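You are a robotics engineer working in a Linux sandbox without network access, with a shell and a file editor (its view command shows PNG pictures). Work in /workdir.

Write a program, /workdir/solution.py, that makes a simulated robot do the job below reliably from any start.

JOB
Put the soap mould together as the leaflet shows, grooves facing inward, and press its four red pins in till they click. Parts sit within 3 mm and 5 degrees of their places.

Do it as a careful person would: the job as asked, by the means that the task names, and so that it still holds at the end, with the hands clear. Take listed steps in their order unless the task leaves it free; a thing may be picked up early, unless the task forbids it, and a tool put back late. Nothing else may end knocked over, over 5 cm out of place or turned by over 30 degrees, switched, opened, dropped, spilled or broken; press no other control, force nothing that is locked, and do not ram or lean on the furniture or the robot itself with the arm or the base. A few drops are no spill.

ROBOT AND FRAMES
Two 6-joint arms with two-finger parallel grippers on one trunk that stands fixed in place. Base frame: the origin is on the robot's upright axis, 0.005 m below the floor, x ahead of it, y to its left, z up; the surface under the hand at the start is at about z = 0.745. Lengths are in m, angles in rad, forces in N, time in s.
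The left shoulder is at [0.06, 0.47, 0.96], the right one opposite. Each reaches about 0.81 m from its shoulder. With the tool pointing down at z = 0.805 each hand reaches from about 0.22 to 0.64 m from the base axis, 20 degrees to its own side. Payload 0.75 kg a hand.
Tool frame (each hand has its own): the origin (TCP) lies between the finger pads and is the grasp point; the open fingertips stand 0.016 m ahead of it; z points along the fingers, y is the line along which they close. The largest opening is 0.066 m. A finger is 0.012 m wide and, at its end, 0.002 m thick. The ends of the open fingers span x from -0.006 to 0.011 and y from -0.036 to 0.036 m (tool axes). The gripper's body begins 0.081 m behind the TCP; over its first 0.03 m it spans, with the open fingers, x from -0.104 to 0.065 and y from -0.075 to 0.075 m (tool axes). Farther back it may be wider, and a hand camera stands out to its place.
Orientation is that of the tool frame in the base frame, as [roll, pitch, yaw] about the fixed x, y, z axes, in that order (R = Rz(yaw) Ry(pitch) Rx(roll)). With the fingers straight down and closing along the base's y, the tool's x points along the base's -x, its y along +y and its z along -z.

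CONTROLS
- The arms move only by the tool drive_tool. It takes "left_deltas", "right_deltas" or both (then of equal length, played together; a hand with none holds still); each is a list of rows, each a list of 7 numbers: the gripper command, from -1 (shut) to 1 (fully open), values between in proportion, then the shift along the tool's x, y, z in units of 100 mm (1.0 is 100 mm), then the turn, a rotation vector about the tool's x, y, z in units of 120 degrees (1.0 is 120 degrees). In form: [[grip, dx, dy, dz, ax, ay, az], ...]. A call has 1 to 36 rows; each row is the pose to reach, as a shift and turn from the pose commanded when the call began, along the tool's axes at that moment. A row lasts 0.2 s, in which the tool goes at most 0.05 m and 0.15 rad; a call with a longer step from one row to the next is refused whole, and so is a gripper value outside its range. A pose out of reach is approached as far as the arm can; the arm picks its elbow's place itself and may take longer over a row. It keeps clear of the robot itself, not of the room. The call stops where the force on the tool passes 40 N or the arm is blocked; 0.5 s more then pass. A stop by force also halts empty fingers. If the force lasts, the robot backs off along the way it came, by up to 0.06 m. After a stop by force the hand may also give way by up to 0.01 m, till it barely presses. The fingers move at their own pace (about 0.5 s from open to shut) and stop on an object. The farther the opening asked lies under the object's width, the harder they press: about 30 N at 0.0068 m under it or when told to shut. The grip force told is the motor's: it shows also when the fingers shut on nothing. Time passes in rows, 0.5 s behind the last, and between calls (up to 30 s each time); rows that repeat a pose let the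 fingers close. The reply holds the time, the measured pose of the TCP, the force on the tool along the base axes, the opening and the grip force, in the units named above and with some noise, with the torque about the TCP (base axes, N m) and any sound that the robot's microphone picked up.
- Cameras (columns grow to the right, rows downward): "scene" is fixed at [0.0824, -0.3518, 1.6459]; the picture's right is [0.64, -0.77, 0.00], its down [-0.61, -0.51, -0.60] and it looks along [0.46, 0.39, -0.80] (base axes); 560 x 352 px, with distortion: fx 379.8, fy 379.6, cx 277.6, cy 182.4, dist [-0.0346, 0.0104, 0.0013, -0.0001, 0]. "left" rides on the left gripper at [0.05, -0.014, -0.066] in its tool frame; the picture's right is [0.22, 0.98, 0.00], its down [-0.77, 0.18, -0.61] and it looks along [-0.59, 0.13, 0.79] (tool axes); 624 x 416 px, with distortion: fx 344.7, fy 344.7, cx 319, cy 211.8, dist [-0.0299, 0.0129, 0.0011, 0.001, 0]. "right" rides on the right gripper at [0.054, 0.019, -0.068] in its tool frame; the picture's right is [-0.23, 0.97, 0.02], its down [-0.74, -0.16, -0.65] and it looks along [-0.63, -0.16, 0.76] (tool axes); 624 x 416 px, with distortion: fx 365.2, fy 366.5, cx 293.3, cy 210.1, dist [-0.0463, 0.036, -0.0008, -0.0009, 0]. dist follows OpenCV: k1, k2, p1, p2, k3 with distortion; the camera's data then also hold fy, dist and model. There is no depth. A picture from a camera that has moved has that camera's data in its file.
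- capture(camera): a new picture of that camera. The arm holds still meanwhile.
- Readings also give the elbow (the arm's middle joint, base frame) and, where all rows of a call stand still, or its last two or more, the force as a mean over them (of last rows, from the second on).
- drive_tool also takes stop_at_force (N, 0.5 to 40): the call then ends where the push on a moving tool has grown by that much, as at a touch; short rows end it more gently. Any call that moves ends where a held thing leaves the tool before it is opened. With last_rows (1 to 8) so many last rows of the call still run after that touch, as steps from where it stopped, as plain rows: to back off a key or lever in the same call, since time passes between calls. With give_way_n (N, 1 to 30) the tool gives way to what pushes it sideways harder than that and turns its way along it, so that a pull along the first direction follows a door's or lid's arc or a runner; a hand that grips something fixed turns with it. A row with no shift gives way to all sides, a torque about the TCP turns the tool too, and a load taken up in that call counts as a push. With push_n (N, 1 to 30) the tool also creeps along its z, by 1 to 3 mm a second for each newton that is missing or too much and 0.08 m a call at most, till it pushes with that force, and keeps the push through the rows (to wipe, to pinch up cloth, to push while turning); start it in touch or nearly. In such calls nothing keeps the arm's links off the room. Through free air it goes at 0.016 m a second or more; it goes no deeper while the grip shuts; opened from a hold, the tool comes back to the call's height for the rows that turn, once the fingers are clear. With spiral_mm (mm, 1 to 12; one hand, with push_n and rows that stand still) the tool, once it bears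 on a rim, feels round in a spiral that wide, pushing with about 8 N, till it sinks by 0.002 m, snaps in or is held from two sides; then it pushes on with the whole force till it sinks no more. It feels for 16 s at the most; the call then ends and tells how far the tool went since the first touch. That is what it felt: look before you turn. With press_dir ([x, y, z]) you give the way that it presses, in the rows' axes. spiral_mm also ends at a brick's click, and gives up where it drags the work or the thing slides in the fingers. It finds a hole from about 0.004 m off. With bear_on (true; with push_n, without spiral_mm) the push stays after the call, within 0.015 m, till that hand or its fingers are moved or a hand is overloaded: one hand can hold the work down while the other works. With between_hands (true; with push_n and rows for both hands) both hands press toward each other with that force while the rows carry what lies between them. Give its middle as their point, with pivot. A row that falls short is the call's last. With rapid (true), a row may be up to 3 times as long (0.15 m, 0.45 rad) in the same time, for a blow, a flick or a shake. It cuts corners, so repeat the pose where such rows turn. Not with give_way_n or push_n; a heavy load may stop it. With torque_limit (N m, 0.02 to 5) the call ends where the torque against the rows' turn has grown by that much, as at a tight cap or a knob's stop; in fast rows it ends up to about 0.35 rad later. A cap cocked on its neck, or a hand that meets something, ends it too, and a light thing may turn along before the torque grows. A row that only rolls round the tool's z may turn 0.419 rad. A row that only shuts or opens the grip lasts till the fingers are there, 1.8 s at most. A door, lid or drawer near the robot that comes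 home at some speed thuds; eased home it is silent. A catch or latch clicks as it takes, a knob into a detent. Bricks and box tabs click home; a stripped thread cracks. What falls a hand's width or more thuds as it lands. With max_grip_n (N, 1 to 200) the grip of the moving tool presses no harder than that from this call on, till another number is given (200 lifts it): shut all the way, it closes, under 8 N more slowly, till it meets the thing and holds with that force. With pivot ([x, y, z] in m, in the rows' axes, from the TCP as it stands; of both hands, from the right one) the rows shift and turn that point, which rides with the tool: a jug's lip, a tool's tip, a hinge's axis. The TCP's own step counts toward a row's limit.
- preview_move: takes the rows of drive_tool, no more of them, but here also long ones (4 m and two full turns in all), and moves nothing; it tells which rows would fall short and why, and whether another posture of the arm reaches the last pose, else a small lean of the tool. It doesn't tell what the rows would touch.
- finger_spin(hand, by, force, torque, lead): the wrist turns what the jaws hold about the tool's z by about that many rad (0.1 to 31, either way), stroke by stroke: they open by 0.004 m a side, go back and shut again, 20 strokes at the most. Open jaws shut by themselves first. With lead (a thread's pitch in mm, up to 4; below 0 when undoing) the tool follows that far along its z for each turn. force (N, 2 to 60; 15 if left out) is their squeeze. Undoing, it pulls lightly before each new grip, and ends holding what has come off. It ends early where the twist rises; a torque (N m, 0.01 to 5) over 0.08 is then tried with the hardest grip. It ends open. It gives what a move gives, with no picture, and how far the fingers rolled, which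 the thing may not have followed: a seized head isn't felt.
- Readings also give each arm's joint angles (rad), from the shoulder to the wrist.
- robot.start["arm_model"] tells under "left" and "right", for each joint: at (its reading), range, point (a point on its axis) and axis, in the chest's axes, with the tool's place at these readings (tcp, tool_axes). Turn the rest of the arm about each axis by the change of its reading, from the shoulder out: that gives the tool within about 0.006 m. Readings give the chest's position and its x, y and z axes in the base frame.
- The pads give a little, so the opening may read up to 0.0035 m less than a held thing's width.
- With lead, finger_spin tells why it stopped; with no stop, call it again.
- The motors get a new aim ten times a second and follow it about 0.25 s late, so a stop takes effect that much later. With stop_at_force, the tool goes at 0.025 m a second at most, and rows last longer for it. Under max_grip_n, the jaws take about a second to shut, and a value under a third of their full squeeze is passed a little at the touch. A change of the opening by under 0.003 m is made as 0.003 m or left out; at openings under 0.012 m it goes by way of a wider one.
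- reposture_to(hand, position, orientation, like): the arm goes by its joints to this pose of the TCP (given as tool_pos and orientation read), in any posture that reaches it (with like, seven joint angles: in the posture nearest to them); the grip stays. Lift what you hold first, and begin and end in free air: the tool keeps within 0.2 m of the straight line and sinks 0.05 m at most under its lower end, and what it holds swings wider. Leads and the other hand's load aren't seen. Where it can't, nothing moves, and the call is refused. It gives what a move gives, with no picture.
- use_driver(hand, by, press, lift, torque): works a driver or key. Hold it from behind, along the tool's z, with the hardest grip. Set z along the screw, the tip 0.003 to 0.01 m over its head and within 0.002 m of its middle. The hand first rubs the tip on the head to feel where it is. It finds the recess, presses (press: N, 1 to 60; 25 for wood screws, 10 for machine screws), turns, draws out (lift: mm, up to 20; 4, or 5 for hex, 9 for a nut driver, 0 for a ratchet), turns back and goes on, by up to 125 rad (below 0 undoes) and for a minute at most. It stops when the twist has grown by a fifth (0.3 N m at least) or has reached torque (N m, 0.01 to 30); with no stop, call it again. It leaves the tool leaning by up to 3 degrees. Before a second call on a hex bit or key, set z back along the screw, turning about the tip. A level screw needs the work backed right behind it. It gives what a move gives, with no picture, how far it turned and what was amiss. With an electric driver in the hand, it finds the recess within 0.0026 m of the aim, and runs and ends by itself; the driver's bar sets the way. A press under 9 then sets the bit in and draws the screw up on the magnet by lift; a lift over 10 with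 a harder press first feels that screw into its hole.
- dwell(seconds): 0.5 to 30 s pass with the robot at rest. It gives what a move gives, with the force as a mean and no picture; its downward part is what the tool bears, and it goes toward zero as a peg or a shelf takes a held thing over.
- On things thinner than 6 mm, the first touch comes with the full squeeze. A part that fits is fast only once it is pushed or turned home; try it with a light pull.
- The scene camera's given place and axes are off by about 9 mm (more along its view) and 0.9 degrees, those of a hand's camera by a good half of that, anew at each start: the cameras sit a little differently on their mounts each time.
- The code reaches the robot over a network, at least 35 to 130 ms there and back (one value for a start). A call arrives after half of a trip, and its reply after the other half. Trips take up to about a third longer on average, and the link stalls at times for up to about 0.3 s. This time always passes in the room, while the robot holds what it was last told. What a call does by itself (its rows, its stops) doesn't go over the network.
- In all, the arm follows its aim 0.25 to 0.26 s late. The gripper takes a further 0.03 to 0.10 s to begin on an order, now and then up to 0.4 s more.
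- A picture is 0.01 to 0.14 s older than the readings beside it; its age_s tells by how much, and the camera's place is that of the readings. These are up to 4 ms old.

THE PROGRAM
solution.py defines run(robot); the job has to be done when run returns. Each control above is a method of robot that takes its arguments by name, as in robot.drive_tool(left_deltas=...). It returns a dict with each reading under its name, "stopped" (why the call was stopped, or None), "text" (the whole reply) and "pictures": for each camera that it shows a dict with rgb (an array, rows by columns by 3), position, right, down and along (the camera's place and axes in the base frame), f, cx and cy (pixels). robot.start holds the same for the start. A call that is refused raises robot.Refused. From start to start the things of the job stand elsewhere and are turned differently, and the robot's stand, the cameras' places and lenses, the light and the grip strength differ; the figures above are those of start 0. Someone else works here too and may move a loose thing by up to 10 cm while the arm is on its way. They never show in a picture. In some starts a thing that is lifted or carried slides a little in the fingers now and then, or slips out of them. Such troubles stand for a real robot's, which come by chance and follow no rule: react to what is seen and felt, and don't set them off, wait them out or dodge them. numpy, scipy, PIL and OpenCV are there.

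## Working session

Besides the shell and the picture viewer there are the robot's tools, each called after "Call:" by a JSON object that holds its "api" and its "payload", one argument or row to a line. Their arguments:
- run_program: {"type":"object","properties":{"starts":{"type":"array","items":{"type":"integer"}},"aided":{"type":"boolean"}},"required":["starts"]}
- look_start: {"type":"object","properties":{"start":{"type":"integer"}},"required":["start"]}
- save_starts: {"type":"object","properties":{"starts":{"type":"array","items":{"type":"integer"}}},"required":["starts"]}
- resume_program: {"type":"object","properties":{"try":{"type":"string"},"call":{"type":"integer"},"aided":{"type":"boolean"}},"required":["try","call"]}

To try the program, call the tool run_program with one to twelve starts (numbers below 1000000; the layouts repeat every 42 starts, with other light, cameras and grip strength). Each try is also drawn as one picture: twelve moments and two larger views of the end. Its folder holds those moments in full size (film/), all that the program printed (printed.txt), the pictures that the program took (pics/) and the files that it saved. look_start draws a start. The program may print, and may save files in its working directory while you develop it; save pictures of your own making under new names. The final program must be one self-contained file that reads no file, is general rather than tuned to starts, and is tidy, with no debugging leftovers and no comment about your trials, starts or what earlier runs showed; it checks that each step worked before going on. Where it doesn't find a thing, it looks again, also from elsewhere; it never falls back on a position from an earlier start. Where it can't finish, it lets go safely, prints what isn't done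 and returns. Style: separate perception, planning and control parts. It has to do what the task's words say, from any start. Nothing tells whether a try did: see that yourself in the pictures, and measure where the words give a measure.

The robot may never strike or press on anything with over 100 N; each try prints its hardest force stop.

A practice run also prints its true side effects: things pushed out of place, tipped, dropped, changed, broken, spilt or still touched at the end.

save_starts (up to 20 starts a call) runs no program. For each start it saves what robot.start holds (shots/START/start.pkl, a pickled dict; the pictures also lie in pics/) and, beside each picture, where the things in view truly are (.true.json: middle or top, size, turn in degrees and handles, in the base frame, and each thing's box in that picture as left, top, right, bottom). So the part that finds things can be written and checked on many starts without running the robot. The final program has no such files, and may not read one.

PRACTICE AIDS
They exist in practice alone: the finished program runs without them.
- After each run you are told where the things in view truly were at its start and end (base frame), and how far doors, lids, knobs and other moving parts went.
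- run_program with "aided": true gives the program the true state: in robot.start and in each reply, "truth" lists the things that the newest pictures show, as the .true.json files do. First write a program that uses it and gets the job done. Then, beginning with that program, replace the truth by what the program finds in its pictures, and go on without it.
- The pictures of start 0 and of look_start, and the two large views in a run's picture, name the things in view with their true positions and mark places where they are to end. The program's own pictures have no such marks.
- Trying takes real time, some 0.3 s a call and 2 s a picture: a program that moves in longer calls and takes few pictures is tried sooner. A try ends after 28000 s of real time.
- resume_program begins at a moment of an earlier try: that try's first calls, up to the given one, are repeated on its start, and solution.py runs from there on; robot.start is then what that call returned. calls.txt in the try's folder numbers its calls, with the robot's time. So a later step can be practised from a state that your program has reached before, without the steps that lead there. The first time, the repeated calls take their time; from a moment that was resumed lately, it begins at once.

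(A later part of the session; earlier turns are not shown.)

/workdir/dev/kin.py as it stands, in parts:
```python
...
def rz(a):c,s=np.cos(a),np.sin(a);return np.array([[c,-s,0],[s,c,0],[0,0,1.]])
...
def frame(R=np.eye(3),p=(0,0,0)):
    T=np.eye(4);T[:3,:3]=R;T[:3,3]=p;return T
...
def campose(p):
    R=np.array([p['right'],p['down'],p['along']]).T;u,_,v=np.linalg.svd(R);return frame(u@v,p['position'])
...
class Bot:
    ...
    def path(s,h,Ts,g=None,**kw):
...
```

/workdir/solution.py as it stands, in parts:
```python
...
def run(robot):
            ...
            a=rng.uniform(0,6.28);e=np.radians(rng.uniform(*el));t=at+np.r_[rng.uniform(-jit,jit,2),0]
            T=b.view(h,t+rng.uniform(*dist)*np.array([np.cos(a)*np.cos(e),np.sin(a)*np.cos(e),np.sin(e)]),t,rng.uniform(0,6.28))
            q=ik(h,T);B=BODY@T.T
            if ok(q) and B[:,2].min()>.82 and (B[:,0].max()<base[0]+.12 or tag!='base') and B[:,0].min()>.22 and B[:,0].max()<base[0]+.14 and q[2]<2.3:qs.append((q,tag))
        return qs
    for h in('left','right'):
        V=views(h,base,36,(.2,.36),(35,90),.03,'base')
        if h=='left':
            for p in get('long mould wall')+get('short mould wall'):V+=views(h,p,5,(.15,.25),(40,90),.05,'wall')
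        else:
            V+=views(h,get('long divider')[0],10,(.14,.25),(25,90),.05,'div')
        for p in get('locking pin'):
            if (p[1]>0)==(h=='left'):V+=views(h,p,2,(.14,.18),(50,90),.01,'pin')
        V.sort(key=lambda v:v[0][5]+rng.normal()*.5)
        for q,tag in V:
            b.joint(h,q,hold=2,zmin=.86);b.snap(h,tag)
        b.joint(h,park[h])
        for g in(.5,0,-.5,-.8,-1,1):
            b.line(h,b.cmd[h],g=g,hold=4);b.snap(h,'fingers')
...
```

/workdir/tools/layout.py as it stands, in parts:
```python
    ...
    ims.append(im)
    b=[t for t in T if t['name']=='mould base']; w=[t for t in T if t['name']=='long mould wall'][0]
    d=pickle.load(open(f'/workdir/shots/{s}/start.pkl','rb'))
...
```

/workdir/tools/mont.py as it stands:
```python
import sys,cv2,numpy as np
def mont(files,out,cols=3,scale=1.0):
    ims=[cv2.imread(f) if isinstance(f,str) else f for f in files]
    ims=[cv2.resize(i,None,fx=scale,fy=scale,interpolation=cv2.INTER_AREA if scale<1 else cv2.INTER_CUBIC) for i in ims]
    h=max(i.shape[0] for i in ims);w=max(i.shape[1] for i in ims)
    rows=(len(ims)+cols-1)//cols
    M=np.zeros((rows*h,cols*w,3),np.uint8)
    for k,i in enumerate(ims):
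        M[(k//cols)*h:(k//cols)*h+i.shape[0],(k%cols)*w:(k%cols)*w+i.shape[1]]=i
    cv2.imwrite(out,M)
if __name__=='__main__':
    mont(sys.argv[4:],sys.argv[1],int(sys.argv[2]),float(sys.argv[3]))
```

View /workdir/tmp/m.png

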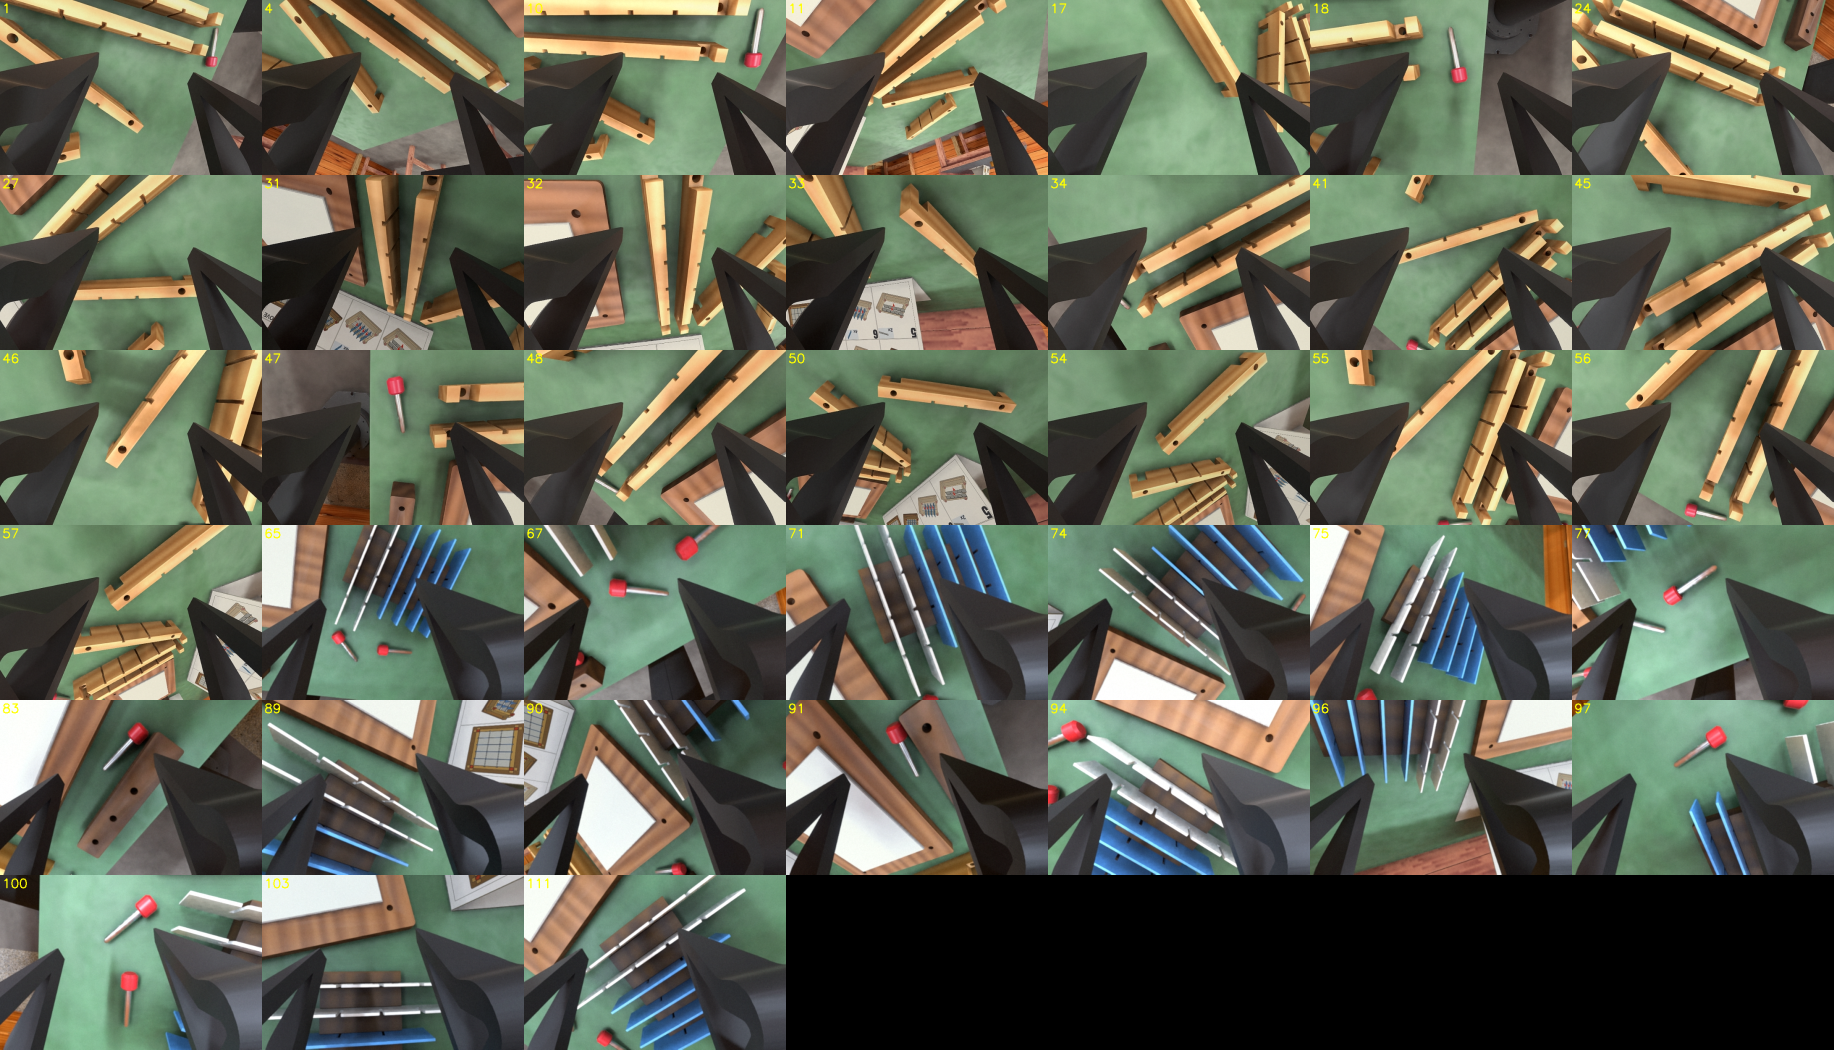

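```bash
cd /workdir; df -h . | tail -1; python3 - <<'E'
import sys;sys.path.insert(0,'tools')
import pickle,cv2,numpy as np
from mont import mont
L=pickle.load(open('runs/004_start0/log.pkl','rb'))
def c(i,x,y):
    x=int(np.clip(x-80,0,624-160));y=int(np.clip(y-60,0,416-120))
    return L['shots'][i]['pic']['rgb'][y:y+120,x:x+160,::-1].copy()
mont([c(18,210,70),c(18,345,140),c(46,175,230),c(47,440,140),c(33,310,70),c(27,380,280),c(32,110,120),c(94,330,230),c(103,250,70),c(57,270,150),c(48,420,130),c(100,310,100)],'tmp/m.png',4,3)
print(L['shots'][18]['truth'][:1] if isinstance(L['shots'][18]['truth'],list) else L['shots'][18]['truth'])
print([t for t in L['shots'][18]['truth'] if 'pin' in t['name']])
print(np.mean([l['dt'] for l in L['log']]))
E
python3 - <<'E'
import sys;sys.path.insert(0,'/workdir/tools')
import pickle,cv2,numpy as np
from mont import mont
L=pickle.load(open('/workdir/runs/004_start0/log.pkl','rb'))
mont([s['pic']['rgb'][:,:,::-1].copy() for s in L['shots'] if s['tag']=='fingers'],'/workdir/tmp/m2.png',6,.5)
print([s['r'][s['cam']+'_opening'] for s in L['shots'] if s['tag']=='fingers'])
E
```

```text
/dev/vda        252G  1.9G   80G   3% /
[{'name': 'long mould wall', 'centre': [0.535, 0.209, 0.766], 'size': [0.27, 0.015, 0.042], 'yaw': 4.0, 'tilt': 0, 'foot_top_z': [0.745, 0.787]}]
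[{'name': 'locking pin', 'centre': [0.361, 0.232, 0.752], 'size': [0.019, 0.019, 0.07], 'yaw': -144.0, 'tilt': 84, 'foot_top_z': [0.737, 0.767]}, {'name': 'locking pin', 'centre': [0.392, -0.185, 0.752], 'size': [0.019, 0.019, 0.07], 'yaw': 157.0, 'tilt': 84, 'foot_top_z': [0.737, 0.767]}, {'name': 'locking pin', 'centre': [0.387, -0.024, 0.752], 'size': [0.019, 0.019, 0.07], 'yaw': 135.0, 'tilt': 84, 'foot_top_z': [0.737, 0.767]}, {'name': 'locking pin', 'centre': [0.393, -0.276, 0.752], 'size': [0.019, 0.019, 0.07], 'yaw': -155.0, 'tilt': 84, 'foot_top_z': [0.737, 0.767]}, {'name': 'pin block', 'centre': [0.356, 0.028, 0.761], 'size': [0.173, 0.035, 0.033], 'yaw': -96.0, 'tilt': 0, 'foot_top_z': [0.745, 0.778]}]
1.7773899350847517
[0.05, 0.0328, 0.0168, 0.006, 0.0, 0.0656, 0.05, 0.0328, 0.0168, 0.006, 0.0, 0.0656]
```

View /workdir/tmp/m.png

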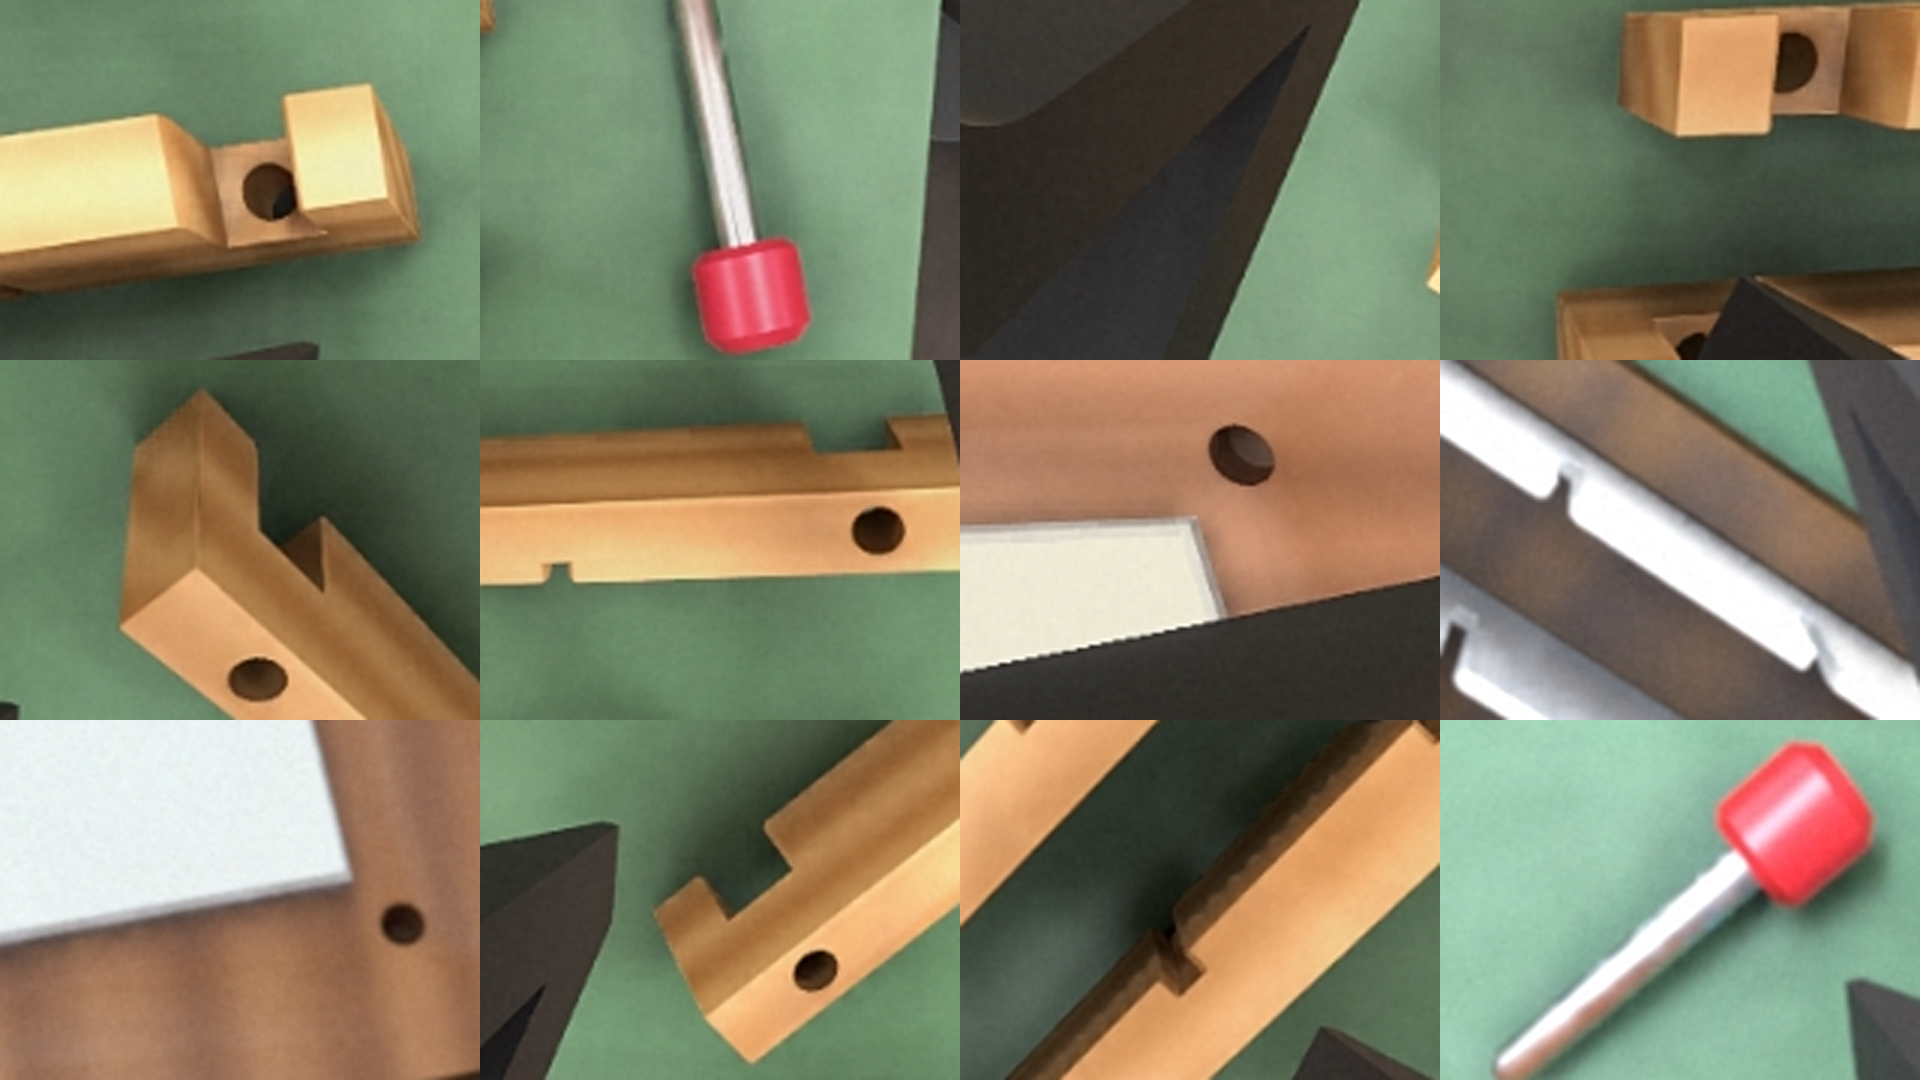

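View /workdir/tmp/m2.png

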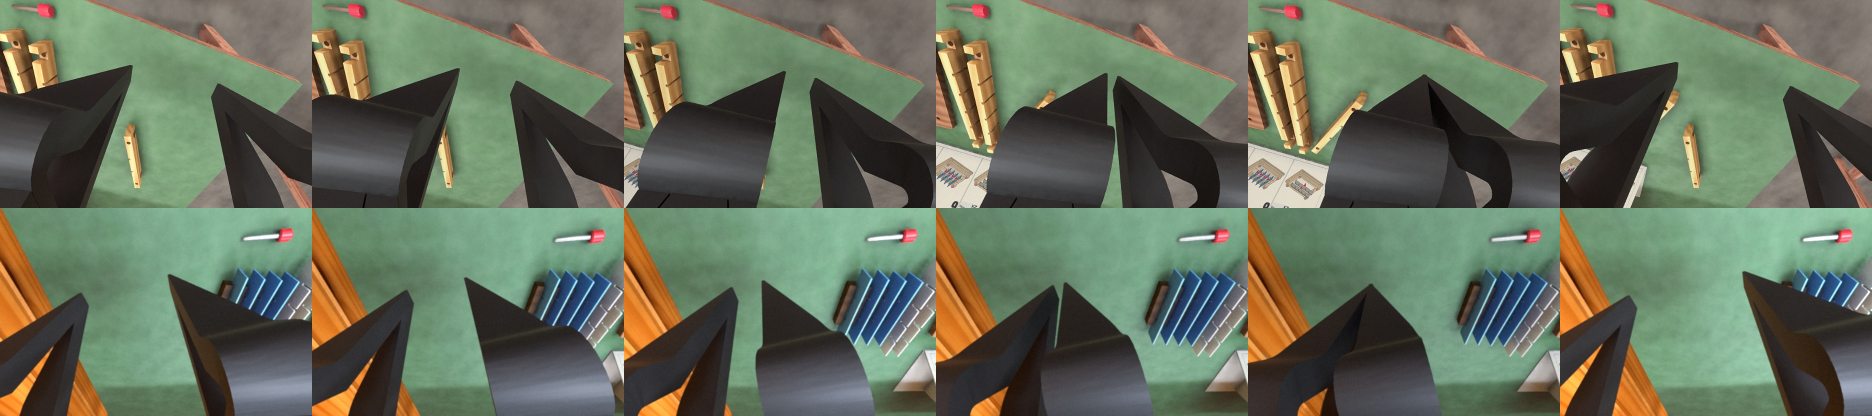

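```bash
cd /workdir; cat > dev/vis.py <<'E'
import numpy as np, cv2
from kin import *
cv2.setNumThreads(1)
G0=dict(bl=288,bw=223,bh=18.5,ll=211,lw=148,lh=3.5,lc=1.0,hx=114.5,hy=82.7,bhr=3.5,
        L=270,S=207,t=15.4,h=42,nw=16.6,nd=21,gw=4.2,gd=3.3,gl=42.6,gs=50,hr=4.2,
        DL=219,DS=155,dt=3,dh=37.4,sw=4.2,sd=19,kl=173,kw=35,kh=33,kp=42.7,kr=4.2,rl=176,rw=96,rh=19,rp=28.8,rz=8.7)
COL=dict(mat=(95,140,105),wall=(230,170,105),base=(185,128,90),liner=(235,235,230),white=(235,235,235),blue=(95,160,215),red=(220,50,60),steel=(190,185,180),block=(125,90,70),holder=(80,60,52),hole=(45,30,20))
MAT={k:i for i,k in enumerate(COL)};LOGC=np.log(np.array(list(COL.values()))+12.)
OPP=np.array([[1/3,1/3,1/3],[1.2,-1.2,0],[.5,.5,-1]],np.float32)
class Shape:
    def __init__(s):s.P=[];s.D=[];s.W=[];s.H=[];s.boxes=[];s.mats=[];s.counts=[];s.like=None
    def add(s,P,D,w,hole=0):
        s.P.append(P);s.D.append(np.broadcast_to(D,P.shape));s.W.append(np.full(len(P),w));s.H.append(np.full(len(P),hole))
    def edge(s,a,b,w=1.,trim=1.):
        a,b=np.array(a,float),np.array(b,float);l=np.linalg.norm(b-a);d=(b-a)/l
        n=max(1,int(round((l-2*trim)/(1.2 if l<6 else 2 if l<20 else 4))))
        if s.like:n=s.like[len(s.counts)]
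        s.counts.append(n);trim=min(trim,l/2)
        s.add(a+np.outer(trim+(np.arange(n)+.5)/n*(l-2*trim),d),d,w)
    def hole(s,c,r,w=1.5):
        a=np.arange(14)*2*np.pi/14
        s.add(c+r*np.c_[np.cos(a),np.sin(a),0*a],np.c_[-np.sin(a),np.cos(a),0*a],w,1)
    def solid(s,lo,hi,mat,cuts=(),w=1.,trim=1.,foot=.3,upright=1.):
        g=[np.unique(np.clip([lo[k],hi[k]]+[c[j][k] for c in cuts for j in(0,1)],lo[k],hi[k])) for k in range(3)]
        mid=np.stack(np.meshgrid(*[(x[1:]+x[:-1])/2 for x in g],indexing='ij'),-1);full=np.ones(mid.shape[:3],bool)
        for a,b in cuts:full&=~((mid>a)&(mid<b)).all(-1)
        for i,slab in enumerate(full):
            j,k=np.nonzero(slab);s.boxes.append([[g[0][i],g[1][j.min()],g[2][k.min()]],[g[0][i+1],g[1][j.max()+1],g[2][k.max()+1]]]);s.mats.append(MAT[mat])
        for ax in range(3):
            o=[k for k in range(3) if k!=ax];F=np.moveaxis(np.pad(full,1),ax,2).astype(int)
            cnt=F[1:,1:]+F[:-1,1:]+F[1:,:-1]+F[:-1,:-1]
            st=np.diff((cnt==1).astype(int),axis=2)
            for (i,j,k0),(_,_,k1) in zip(np.argwhere(st>0),np.argwhere(st<0)):
                a=np.zeros(3);a[o]=g[o[0]][i],g[o[1]][j];b=a.copy();a[ax]=g[ax][k0];b[ax]=g[ax][k1]
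                ww=w*(upright if ax==2 else foot if a[2]==lo[2] else 1)
                if ww>0:s.edge(a,b,ww,trim)
    def done(s):
        s.P=np.concatenate(s.P)/1000;s.D=np.concatenate(s.D);s.W=np.concatenate(s.W);s.H=np.concatenate(s.H)
        s.boxes=np.array(s.boxes)/1000;s.mats=np.array(s.mats);s.lo=s.boxes[:,0].min(0);s.hi=s.boxes[:,1].max(0);return s
def shapes(g,like=None):
    from types import SimpleNamespace as N
    g=N(**g);out={}
    def new(n):
        out[n]=s=Shape()
        if like:s.like=like[n].counts
        return s
    s=new('mould base')
    s.solid((-g.bl/2,-g.bw/2,0),(g.bl/2,g.bw/2,g.bh),'base',w=.6,trim=8,foot=.4,upright=0)
    s.solid((-g.ll/2,-g.lw/2,g.bh),(g.ll/2,g.lw/2,g.bh+g.lh),'liner',trim=3,foot=0,upright=0)
    for i in(-1,1):
        for j in(-1,1):s.hole(np.array([i*g.hx,j*g.hy,g.bh]),g.bhr)
    for n,L,hx,gr,up in(('long mould wall',g.L,g.hx,np.array([-1.5,-.5,.5,1.5])*g.gl,1),('short mould wall',g.S,g.hy,np.array([-.5,.5])*g.gs,0)):
        s=new(n)
        cuts=[((x-g.gw/2,g.t/2-g.gd,-1),(x+g.gw/2,99,99)) for x in gr]
        cuts+=[((x-g.nw/2,-99,g.h-g.nd if up else -1),(x+g.nw/2,99,99 if up else g.nd)) for x in(-hx,hx)]
        s.solid((-L/2,-g.t/2,0),(L/2,g.t/2,g.h),'wall',cuts)
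        for x in(-hx,hx):s.hole(np.array([x,0,g.h-g.nd if up else g.h]),g.hr)
    for n,L,gr,up in(('long divider',g.DL,np.array([-1.5,-.5,.5,1.5])*g.gl,1),('short divider',g.DS,np.array([-.5,.5])*g.gs,0)):
        s=new(n)
        s.solid((-L/2,-g.dt/2,0),(L/2,g.dt/2,g.dh),'white' if up else 'blue',[((x-g.sw/2,-99,g.dh-g.sd if up else -1),(x+g.sw/2,99,99 if up else g.sd)) for x in gr])
    s=new('pin block');s.solid((-g.kl/2,-g.kw/2,0),(g.kl/2,g.kw/2,g.kh),'block',trim=4,upright=0)
    for x in(-1.5,-.5,.5,1.5):s.hole(np.array([x*g.kp,0,g.kh]),g.kr)
    s=new('divider holder');s.solid((-g.rl/2,-g.rw/2,0),(g.rl/2,g.rw/2,g.rh),'holder',trim=4,upright=0,w=.5)
    return {k:s.done() for k,s in out.items()}
class Item:
    def __init__(s,name,shape,T,scale=1.):s.name=name;s.shape=shape;s.T=T;s.scale=scale
def slab(o,d,lo,hi):
    a=(lo-o)/d;b=(hi-o)/d;n=np.minimum(a,b);f=np.maximum(a,b)
    t0=np.maximum(np.maximum(n[...,0],n[...,1]),n[...,2]);t1=np.minimum(np.minimum(f[...,0],f[...,1]),f[...,2])
    return np.where((t0<t1)&(t1>0),t0,np.inf),n
def cast(eye,dirs,items):
    N=len(dirs);t=np.full(N,np.inf);mat=np.zeros(N,int);shade=np.zeros(N)
    for it in items:
        R=it.T[:3,:3];sh=it.shape;o=(eye-it.T[:3,3])@R/it.scale;d=dirs@R/it.scale+1e-12
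        k=np.nonzero(slab(o,d,sh.lo,sh.hi)[0]<t)[0]
        if not len(k):continue
        tt,n=slab(o,d[k,None],sh.boxes[:,0],sh.boxes[:,1]);j=tt.argmin(1);a=np.arange(len(k));tt=tt[a,j];ax=n[a,j].argmax(1)
        m=tt<t[k];k,j,tt,ax=k[m],j[m],tt[m],ax[m]
        t[k]=tt;mat[k]=sh.mats[j];c=o[ax]+d[k,ax]*tt
        inner=(c>sh.lo[ax]+1e-4)&(c<sh.hi[ax]-1e-4);side=np.abs(R[2,ax])<.6
        shade[k]=-.5*side-.35*(side&inner)
    return t,mat,shade
class View:
    def __init__(s,pic,T,mask=None):
        s.rgb=pic['rgb'];s.T=T;s.f=np.array([pic['f'],pic.get('fy',pic['f'])]);s.c=np.array([pic['cx'],pic['cy']]);s.k=np.array(pic['dist']);s.mask=mask
    def project(s,P):
        C=(P-s.T[:3,3])@s.T[:3,:3];z=np.maximum(C[...,2],1e-3);x=np.clip(C[...,0]/z,-1.6,1.6);y=np.clip(C[...,1]/z,-1.6,1.6)
        r=x*x+y*y;k=s.k;rr=np.minimum(r,1.8);m=1+rr*(k[0]+rr*(k[1]+rr*k[4]))
        return np.stack([x*m+2*k[2]*x*y+k[3]*(r+2*x*x),y*m+k[2]*(r+2*y*y)+2*k[3]*x*y],-1)*s.f+s.c,C[...,2]
    def free(s,uv):
        h,w=s.rgb.shape[:2];u=np.round(uv[...,0]).astype(int);v=np.round(uv[...,1]).astype(int)
        ok=(u>1)&(v>1)&(u<w-2)&(v<h-2)
        return ok if s.mask is None else ok&(s.mask[v.clip(0,h-1),u.clip(0,w-1)]==0)
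class Match:
    def __init__(s,v,it,items,R):
        s.v=v;s.it=it;sh=it.shape;s.R=R
        P=sh.P*it.scale@it.T[:3,:3].T+it.T[:3,3];uv,z=v.project(P);k=np.nonzero(v.free(uv)&(z>.02))[0];eye=v.T[:3,3]
        ray=P[k]-eye;dist=np.linalg.norm(ray,axis=1);ray/=dist[:,None];D=sh.D[k]@it.T[:3,:3].T
        side=np.cross(D,ray);sn=np.linalg.norm(side,axis=1);side/=sn[:,None]+1e-9
        m=(sn>.25)&(cast(eye,ray,items)[0]>dist-.0006);k,ray,dist,D,side,sn=k[m],ray[m],dist[m],D[m],side[m],sn[m]
        s.k=k;n=len(k)
        if not n:return
        e=1.5/v.f[0];t,mat,shade=cast(eye,np.r_[ray+e*side,ray-e*side],items)
        col=LOGC[mat]+shade[:,None];col[:n][sh.H[k]>0]=LOGC[MAT['hole']]
        ex=(col[:n]-col[n:])@OPP.T;en=np.linalg.norm(ex,axis=1)
        uv=uv[k];tg=v.project(P[k]+D*1e-4)[0]-uv;tg/=np.linalg.norm(tg,axis=1)[:,None];nm=np.c_[-tg[:,1],tg[:,0]]
        nm*=np.sign(((v.project(P[k]+side*1e-4)[0]-uv)*nm).sum(1))[:,None]
        off=np.arange(-2*R-4,2*R+5)/2;g=(uv[:,None]+nm[:,None]*off[:,None]).astype(np.float32);img=v.rgb.astype(np.float32)
        prof=sum(cv2.remap(img,g+np.float32(a*tg[:,None]),None,cv2.INTER_LINEAR,borderMode=cv2.BORDER_REPLICATE) for a in(-.8,0,.8))/3
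        hi=(prof[:,4:]+prof[:,3:-1])/2;lo=(prof[:,:-4]+prof[:,1:-3])/2
        d=(2*(hi-lo)/(hi+lo+24))@OPP.T;mag=np.linalg.norm(d,axis=2)+1e-6
        cs=np.einsum('ntc,nc->nt',d,ex/(en[:,None]+1e-6))/mag
        resp=np.clip((cs-.1)/.6,0,1)*mag**2/(mag**2+.1**2)*v.free(g[:,2:-2])
        raw=np.linalg.norm(hi-lo,axis=2)
        a,b,c=raw[:,:-2],raw[:,1:-1],raw[:,2:];peak=(b>a)&(b>=c)
        s.resp=resp[:,1:-1];sc=s.resp*peak;pos=off[3:-3]+.25*(a-c)/np.minimum(a-2*b+c,-1e-6)
        j=np.argsort(-sc,axis=1)[:,:4];s.sc=np.take_along_axis(sc,j,1);s.pos=np.take_along_axis(np.where(peak,pos,99),j,1)
        s.uv=uv;s.nm=nm;s.w=sh.W[k]*sn*(en>.05)
    def rows(s,sig):
        it,v=s.it,s.v;L=it.shape.P[s.k]*it.scale@it.T[:3,:3].T;P=L+it.T[:3,3];uv,z=v.project(P)
        r=((uv-s.uv)*s.nm).sum(1)[:,None]-s.pos;p=s.sc*np.exp(-.5*(r/sig)**2);j=p.argmax(1);a=np.arange(len(j))
        r=r[a,j];w=s.w*p[a,j]**2/(p.sum(1)+.05)
        C=P-v.T[:3,3];xy=(C@v.T[:3,:2])/z[:,None]
        g=(np.c_[s.nm,-(s.nm*xy).sum(1)]*(v.f[0]/z)[:,None])@v.T[:3,:3].T
        s.r=r;s.ww=w;s.g=g
        return r,w,np.c_[g,np.cross(L,g)],-np.c_[g,np.cross(C,g)],(g*L).sum(1)
def nudge(T,x):return frame(Rot.from_rotvec(x[3:]).as_matrix()@T[:3,:3],T[:3,3]+x[:3])
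def diff(A,B):return np.r_[A[:3,3]-B[:3,3],Rot.from_matrix(A[:3,:3]@B[:3,:3].T).as_rotvec()]
def matches(v,items,R,occ=None):return [m for m in(Match(v,it,occ or items,R) for it in items) if len(m.k)]
def coarse(v,items,R,rot=.09):
    M=matches(v,items,R)
    if not M:return
    resp=np.concatenate([m.resp*m.w[:,None] for m in M]).astype(np.float32);nm=np.concatenate([m.nm for m in M]);J=np.concatenate([m.rows(1)[3][:,3:] for m in M])@v.T[:3,:3]
    st=max(1,len(J)//400);resp=cv2.GaussianBlur(cv2.dilate(resp[::st],np.ones((1,9))),(13,1),3);J=J[::st]
    a=np.arange(-R*.75,R*.75+1,3)/v.f[0];X=np.stack(np.meshgrid(a,a,np.arange(-rot,rot+1e-6,.015)),-1).reshape(-1,3)
    idx=np.clip(np.round(2*(X@J.T+R)).astype(int),0,4*R);sc=resp[np.arange(len(J)),idx].sum(1)
    v.T=nudge(v.T,np.r_[0,0,0,v.T[:3,:3]@X[sc.argmax()]])
def fitcam(v,items,prior,plan=((12,(6,5,4,3,2)),(5,(2,1.5,1,1)),(3,(1,.8,.8))),sp=.01,sr=.06):
    W=np.diag([sp**-2]*3+[sr**-2]*3);v.q=0;v.H=W;v.n=0
    for R,sigs in plan:
        M=matches(v,items,R)
        if not M:return
        for sig in sigs:
            H=W.copy();b=-W@diff(v.T,prior)
            for m in M:
                r,w,_,J,_=m.rows(sig);w=w/sig**2;H+=J.T@(J*w[:,None]);b-=J.T@(w*r)
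            v.T=nudge(v.T,np.linalg.solve(H,b))
    v.n=sum(m.ww.sum() for m in M);v.q=v.n/(1e-9+sum(m.w.sum() for m in M));v.H=H-W;v.M=M
def draw(v,M,z=2):
    im=cv2.resize(v.rgb[:,:,::-1],None,fx=z,fy=z,interpolation=cv2.INTER_CUBIC)
    for m in M:
        uv=v.project(m.it.shape.P[m.k]*m.it.scale@m.it.T[:3,:3].T+m.it.T[:3,3])[0];m.rows(1)
        for p,w,w0 in zip(uv,m.ww,m.w):
            if w0>0:cv2.circle(im,tuple((((p+.5)*z-.5)*16).astype(int)),16,(255,0,0) if w>.3*w0 else(255,0,255),-1,16,4)
    return im
E
cat > dev/cal1.py <<'E'
import sys;sys.path[:0]=['/workdir/dev','/workdir/tools']
from vis import *
from mont import mont
def load(st,S):
    L=pickle.load(open(f'/workdir/runs/004_start{st}/log.pkl','rb'))
    T={}
    for s in L['shots']:
        for t in s['truth']:
            if not any(n==t['name'] and np.linalg.norm(np.array(c)-t['centre'])<.005 for n,c in T):T[(t['name'],tuple(t['centre']))]=t
    T=list(T.values());sc=np.mean([t['size'][0]/(S[t['name']].hi[0]*2) for t in T if t['name'] in S])
    items=[Item(t['name'],S[t['name']],frame(rz(np.radians(t['yaw'])),[*t['centre'][:2],t['foot_top_z'][0]]),sc) for t in T if t['name'] in S]
    V=[]
    for h in('left','right'):
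        sh=[s for s in L['shots'] if s['cam']==h and s['tag']!='fingers']
        a=np.array([s['pic']['rgb'] for s in sh]).astype(np.int16);ch=np.percentile(a.max(3)-a.min(3),70,axis=0)
        mask=cv2.dilate((ch<22).astype(np.uint8)&(np.percentile(a.max(3),50,axis=0)<150),np.ones((9,9)))
        for s in sh:
            v=View(s['pic'],campose(s['pic']),mask);v.read=v.T.copy();v.h=h;v.s=s;V.append(v)
    return L,items,V
if __name__=='__main__':
    S=shapes(G0);L,items,V=load(0,S);ims=[]
    for v in V[::9]:
        t=time.time();coarse(v,items,45);t1=time.time();fitcam(v,items,v.read);d=diff(v.T,v.read)
        print(v.h,round(v.q,2),np.round(d[:3]*1e3,1),np.round(np.degrees(d[3:]),1),round(t1-t,2),round(time.time()-t1,2));ims.append(draw(v,v.M,1))
    mont(ims[:12],'/workdir/tmp/m.png',3)
E
export OPENBLAS_NUM_THREADS=1; python3 dev/cal1.py
```

```text
left 0.19 [ 7.1 -5.7  1.3] [ 0.9 -1.2  1.5] 0.06 0.04
left 0.56 [ 8.6  5.5 11.2] [-2.4  2.1  0.9] 0.05 0.04
left 0.61 [-3.1  3.1  8.7] [0.3 3.  1.9] 0.04 0.04
left 0.6 [ 8.4 10.7 15.5] [-3.2  0.8  0.3] 0.06 0.07
left 0.58 [-2.   6.9 10.4] [-1.9  1.6  0.8] 0.06 0.06
left 0.67 [ 1.8 13.8  3.9] [-1.4  1.9  1.4] 0.04 0.04
left 0.3 [ 0.5 15.3 -5.5] [-3.4  1.1  2. ] 0.05 0.05
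right 0.54 [ 6.8 -4.2  3.4] [-2.7 -0.2  1.4] 0.03 0.03
right 0.7 [ 3. -7.  3.] [-2.8  0.3  0.9] 0.06 0.07
right 0.72 [-2.5 -2.9  2.2] [-2.3  0.7  1. ] 0.07 0.06
right 0.65 [3.  3.5 4.2] [0.3 0.9 2.4] 0.03 0.04
right 0.62 [7.7 0.1 0.6] [-1.9 -0.3  1.8] 0.05 0.06
right 0.56 [ 7.8 -0.9  2.7] [-2.3 -0.5  1.3] 0.05 0.06
```

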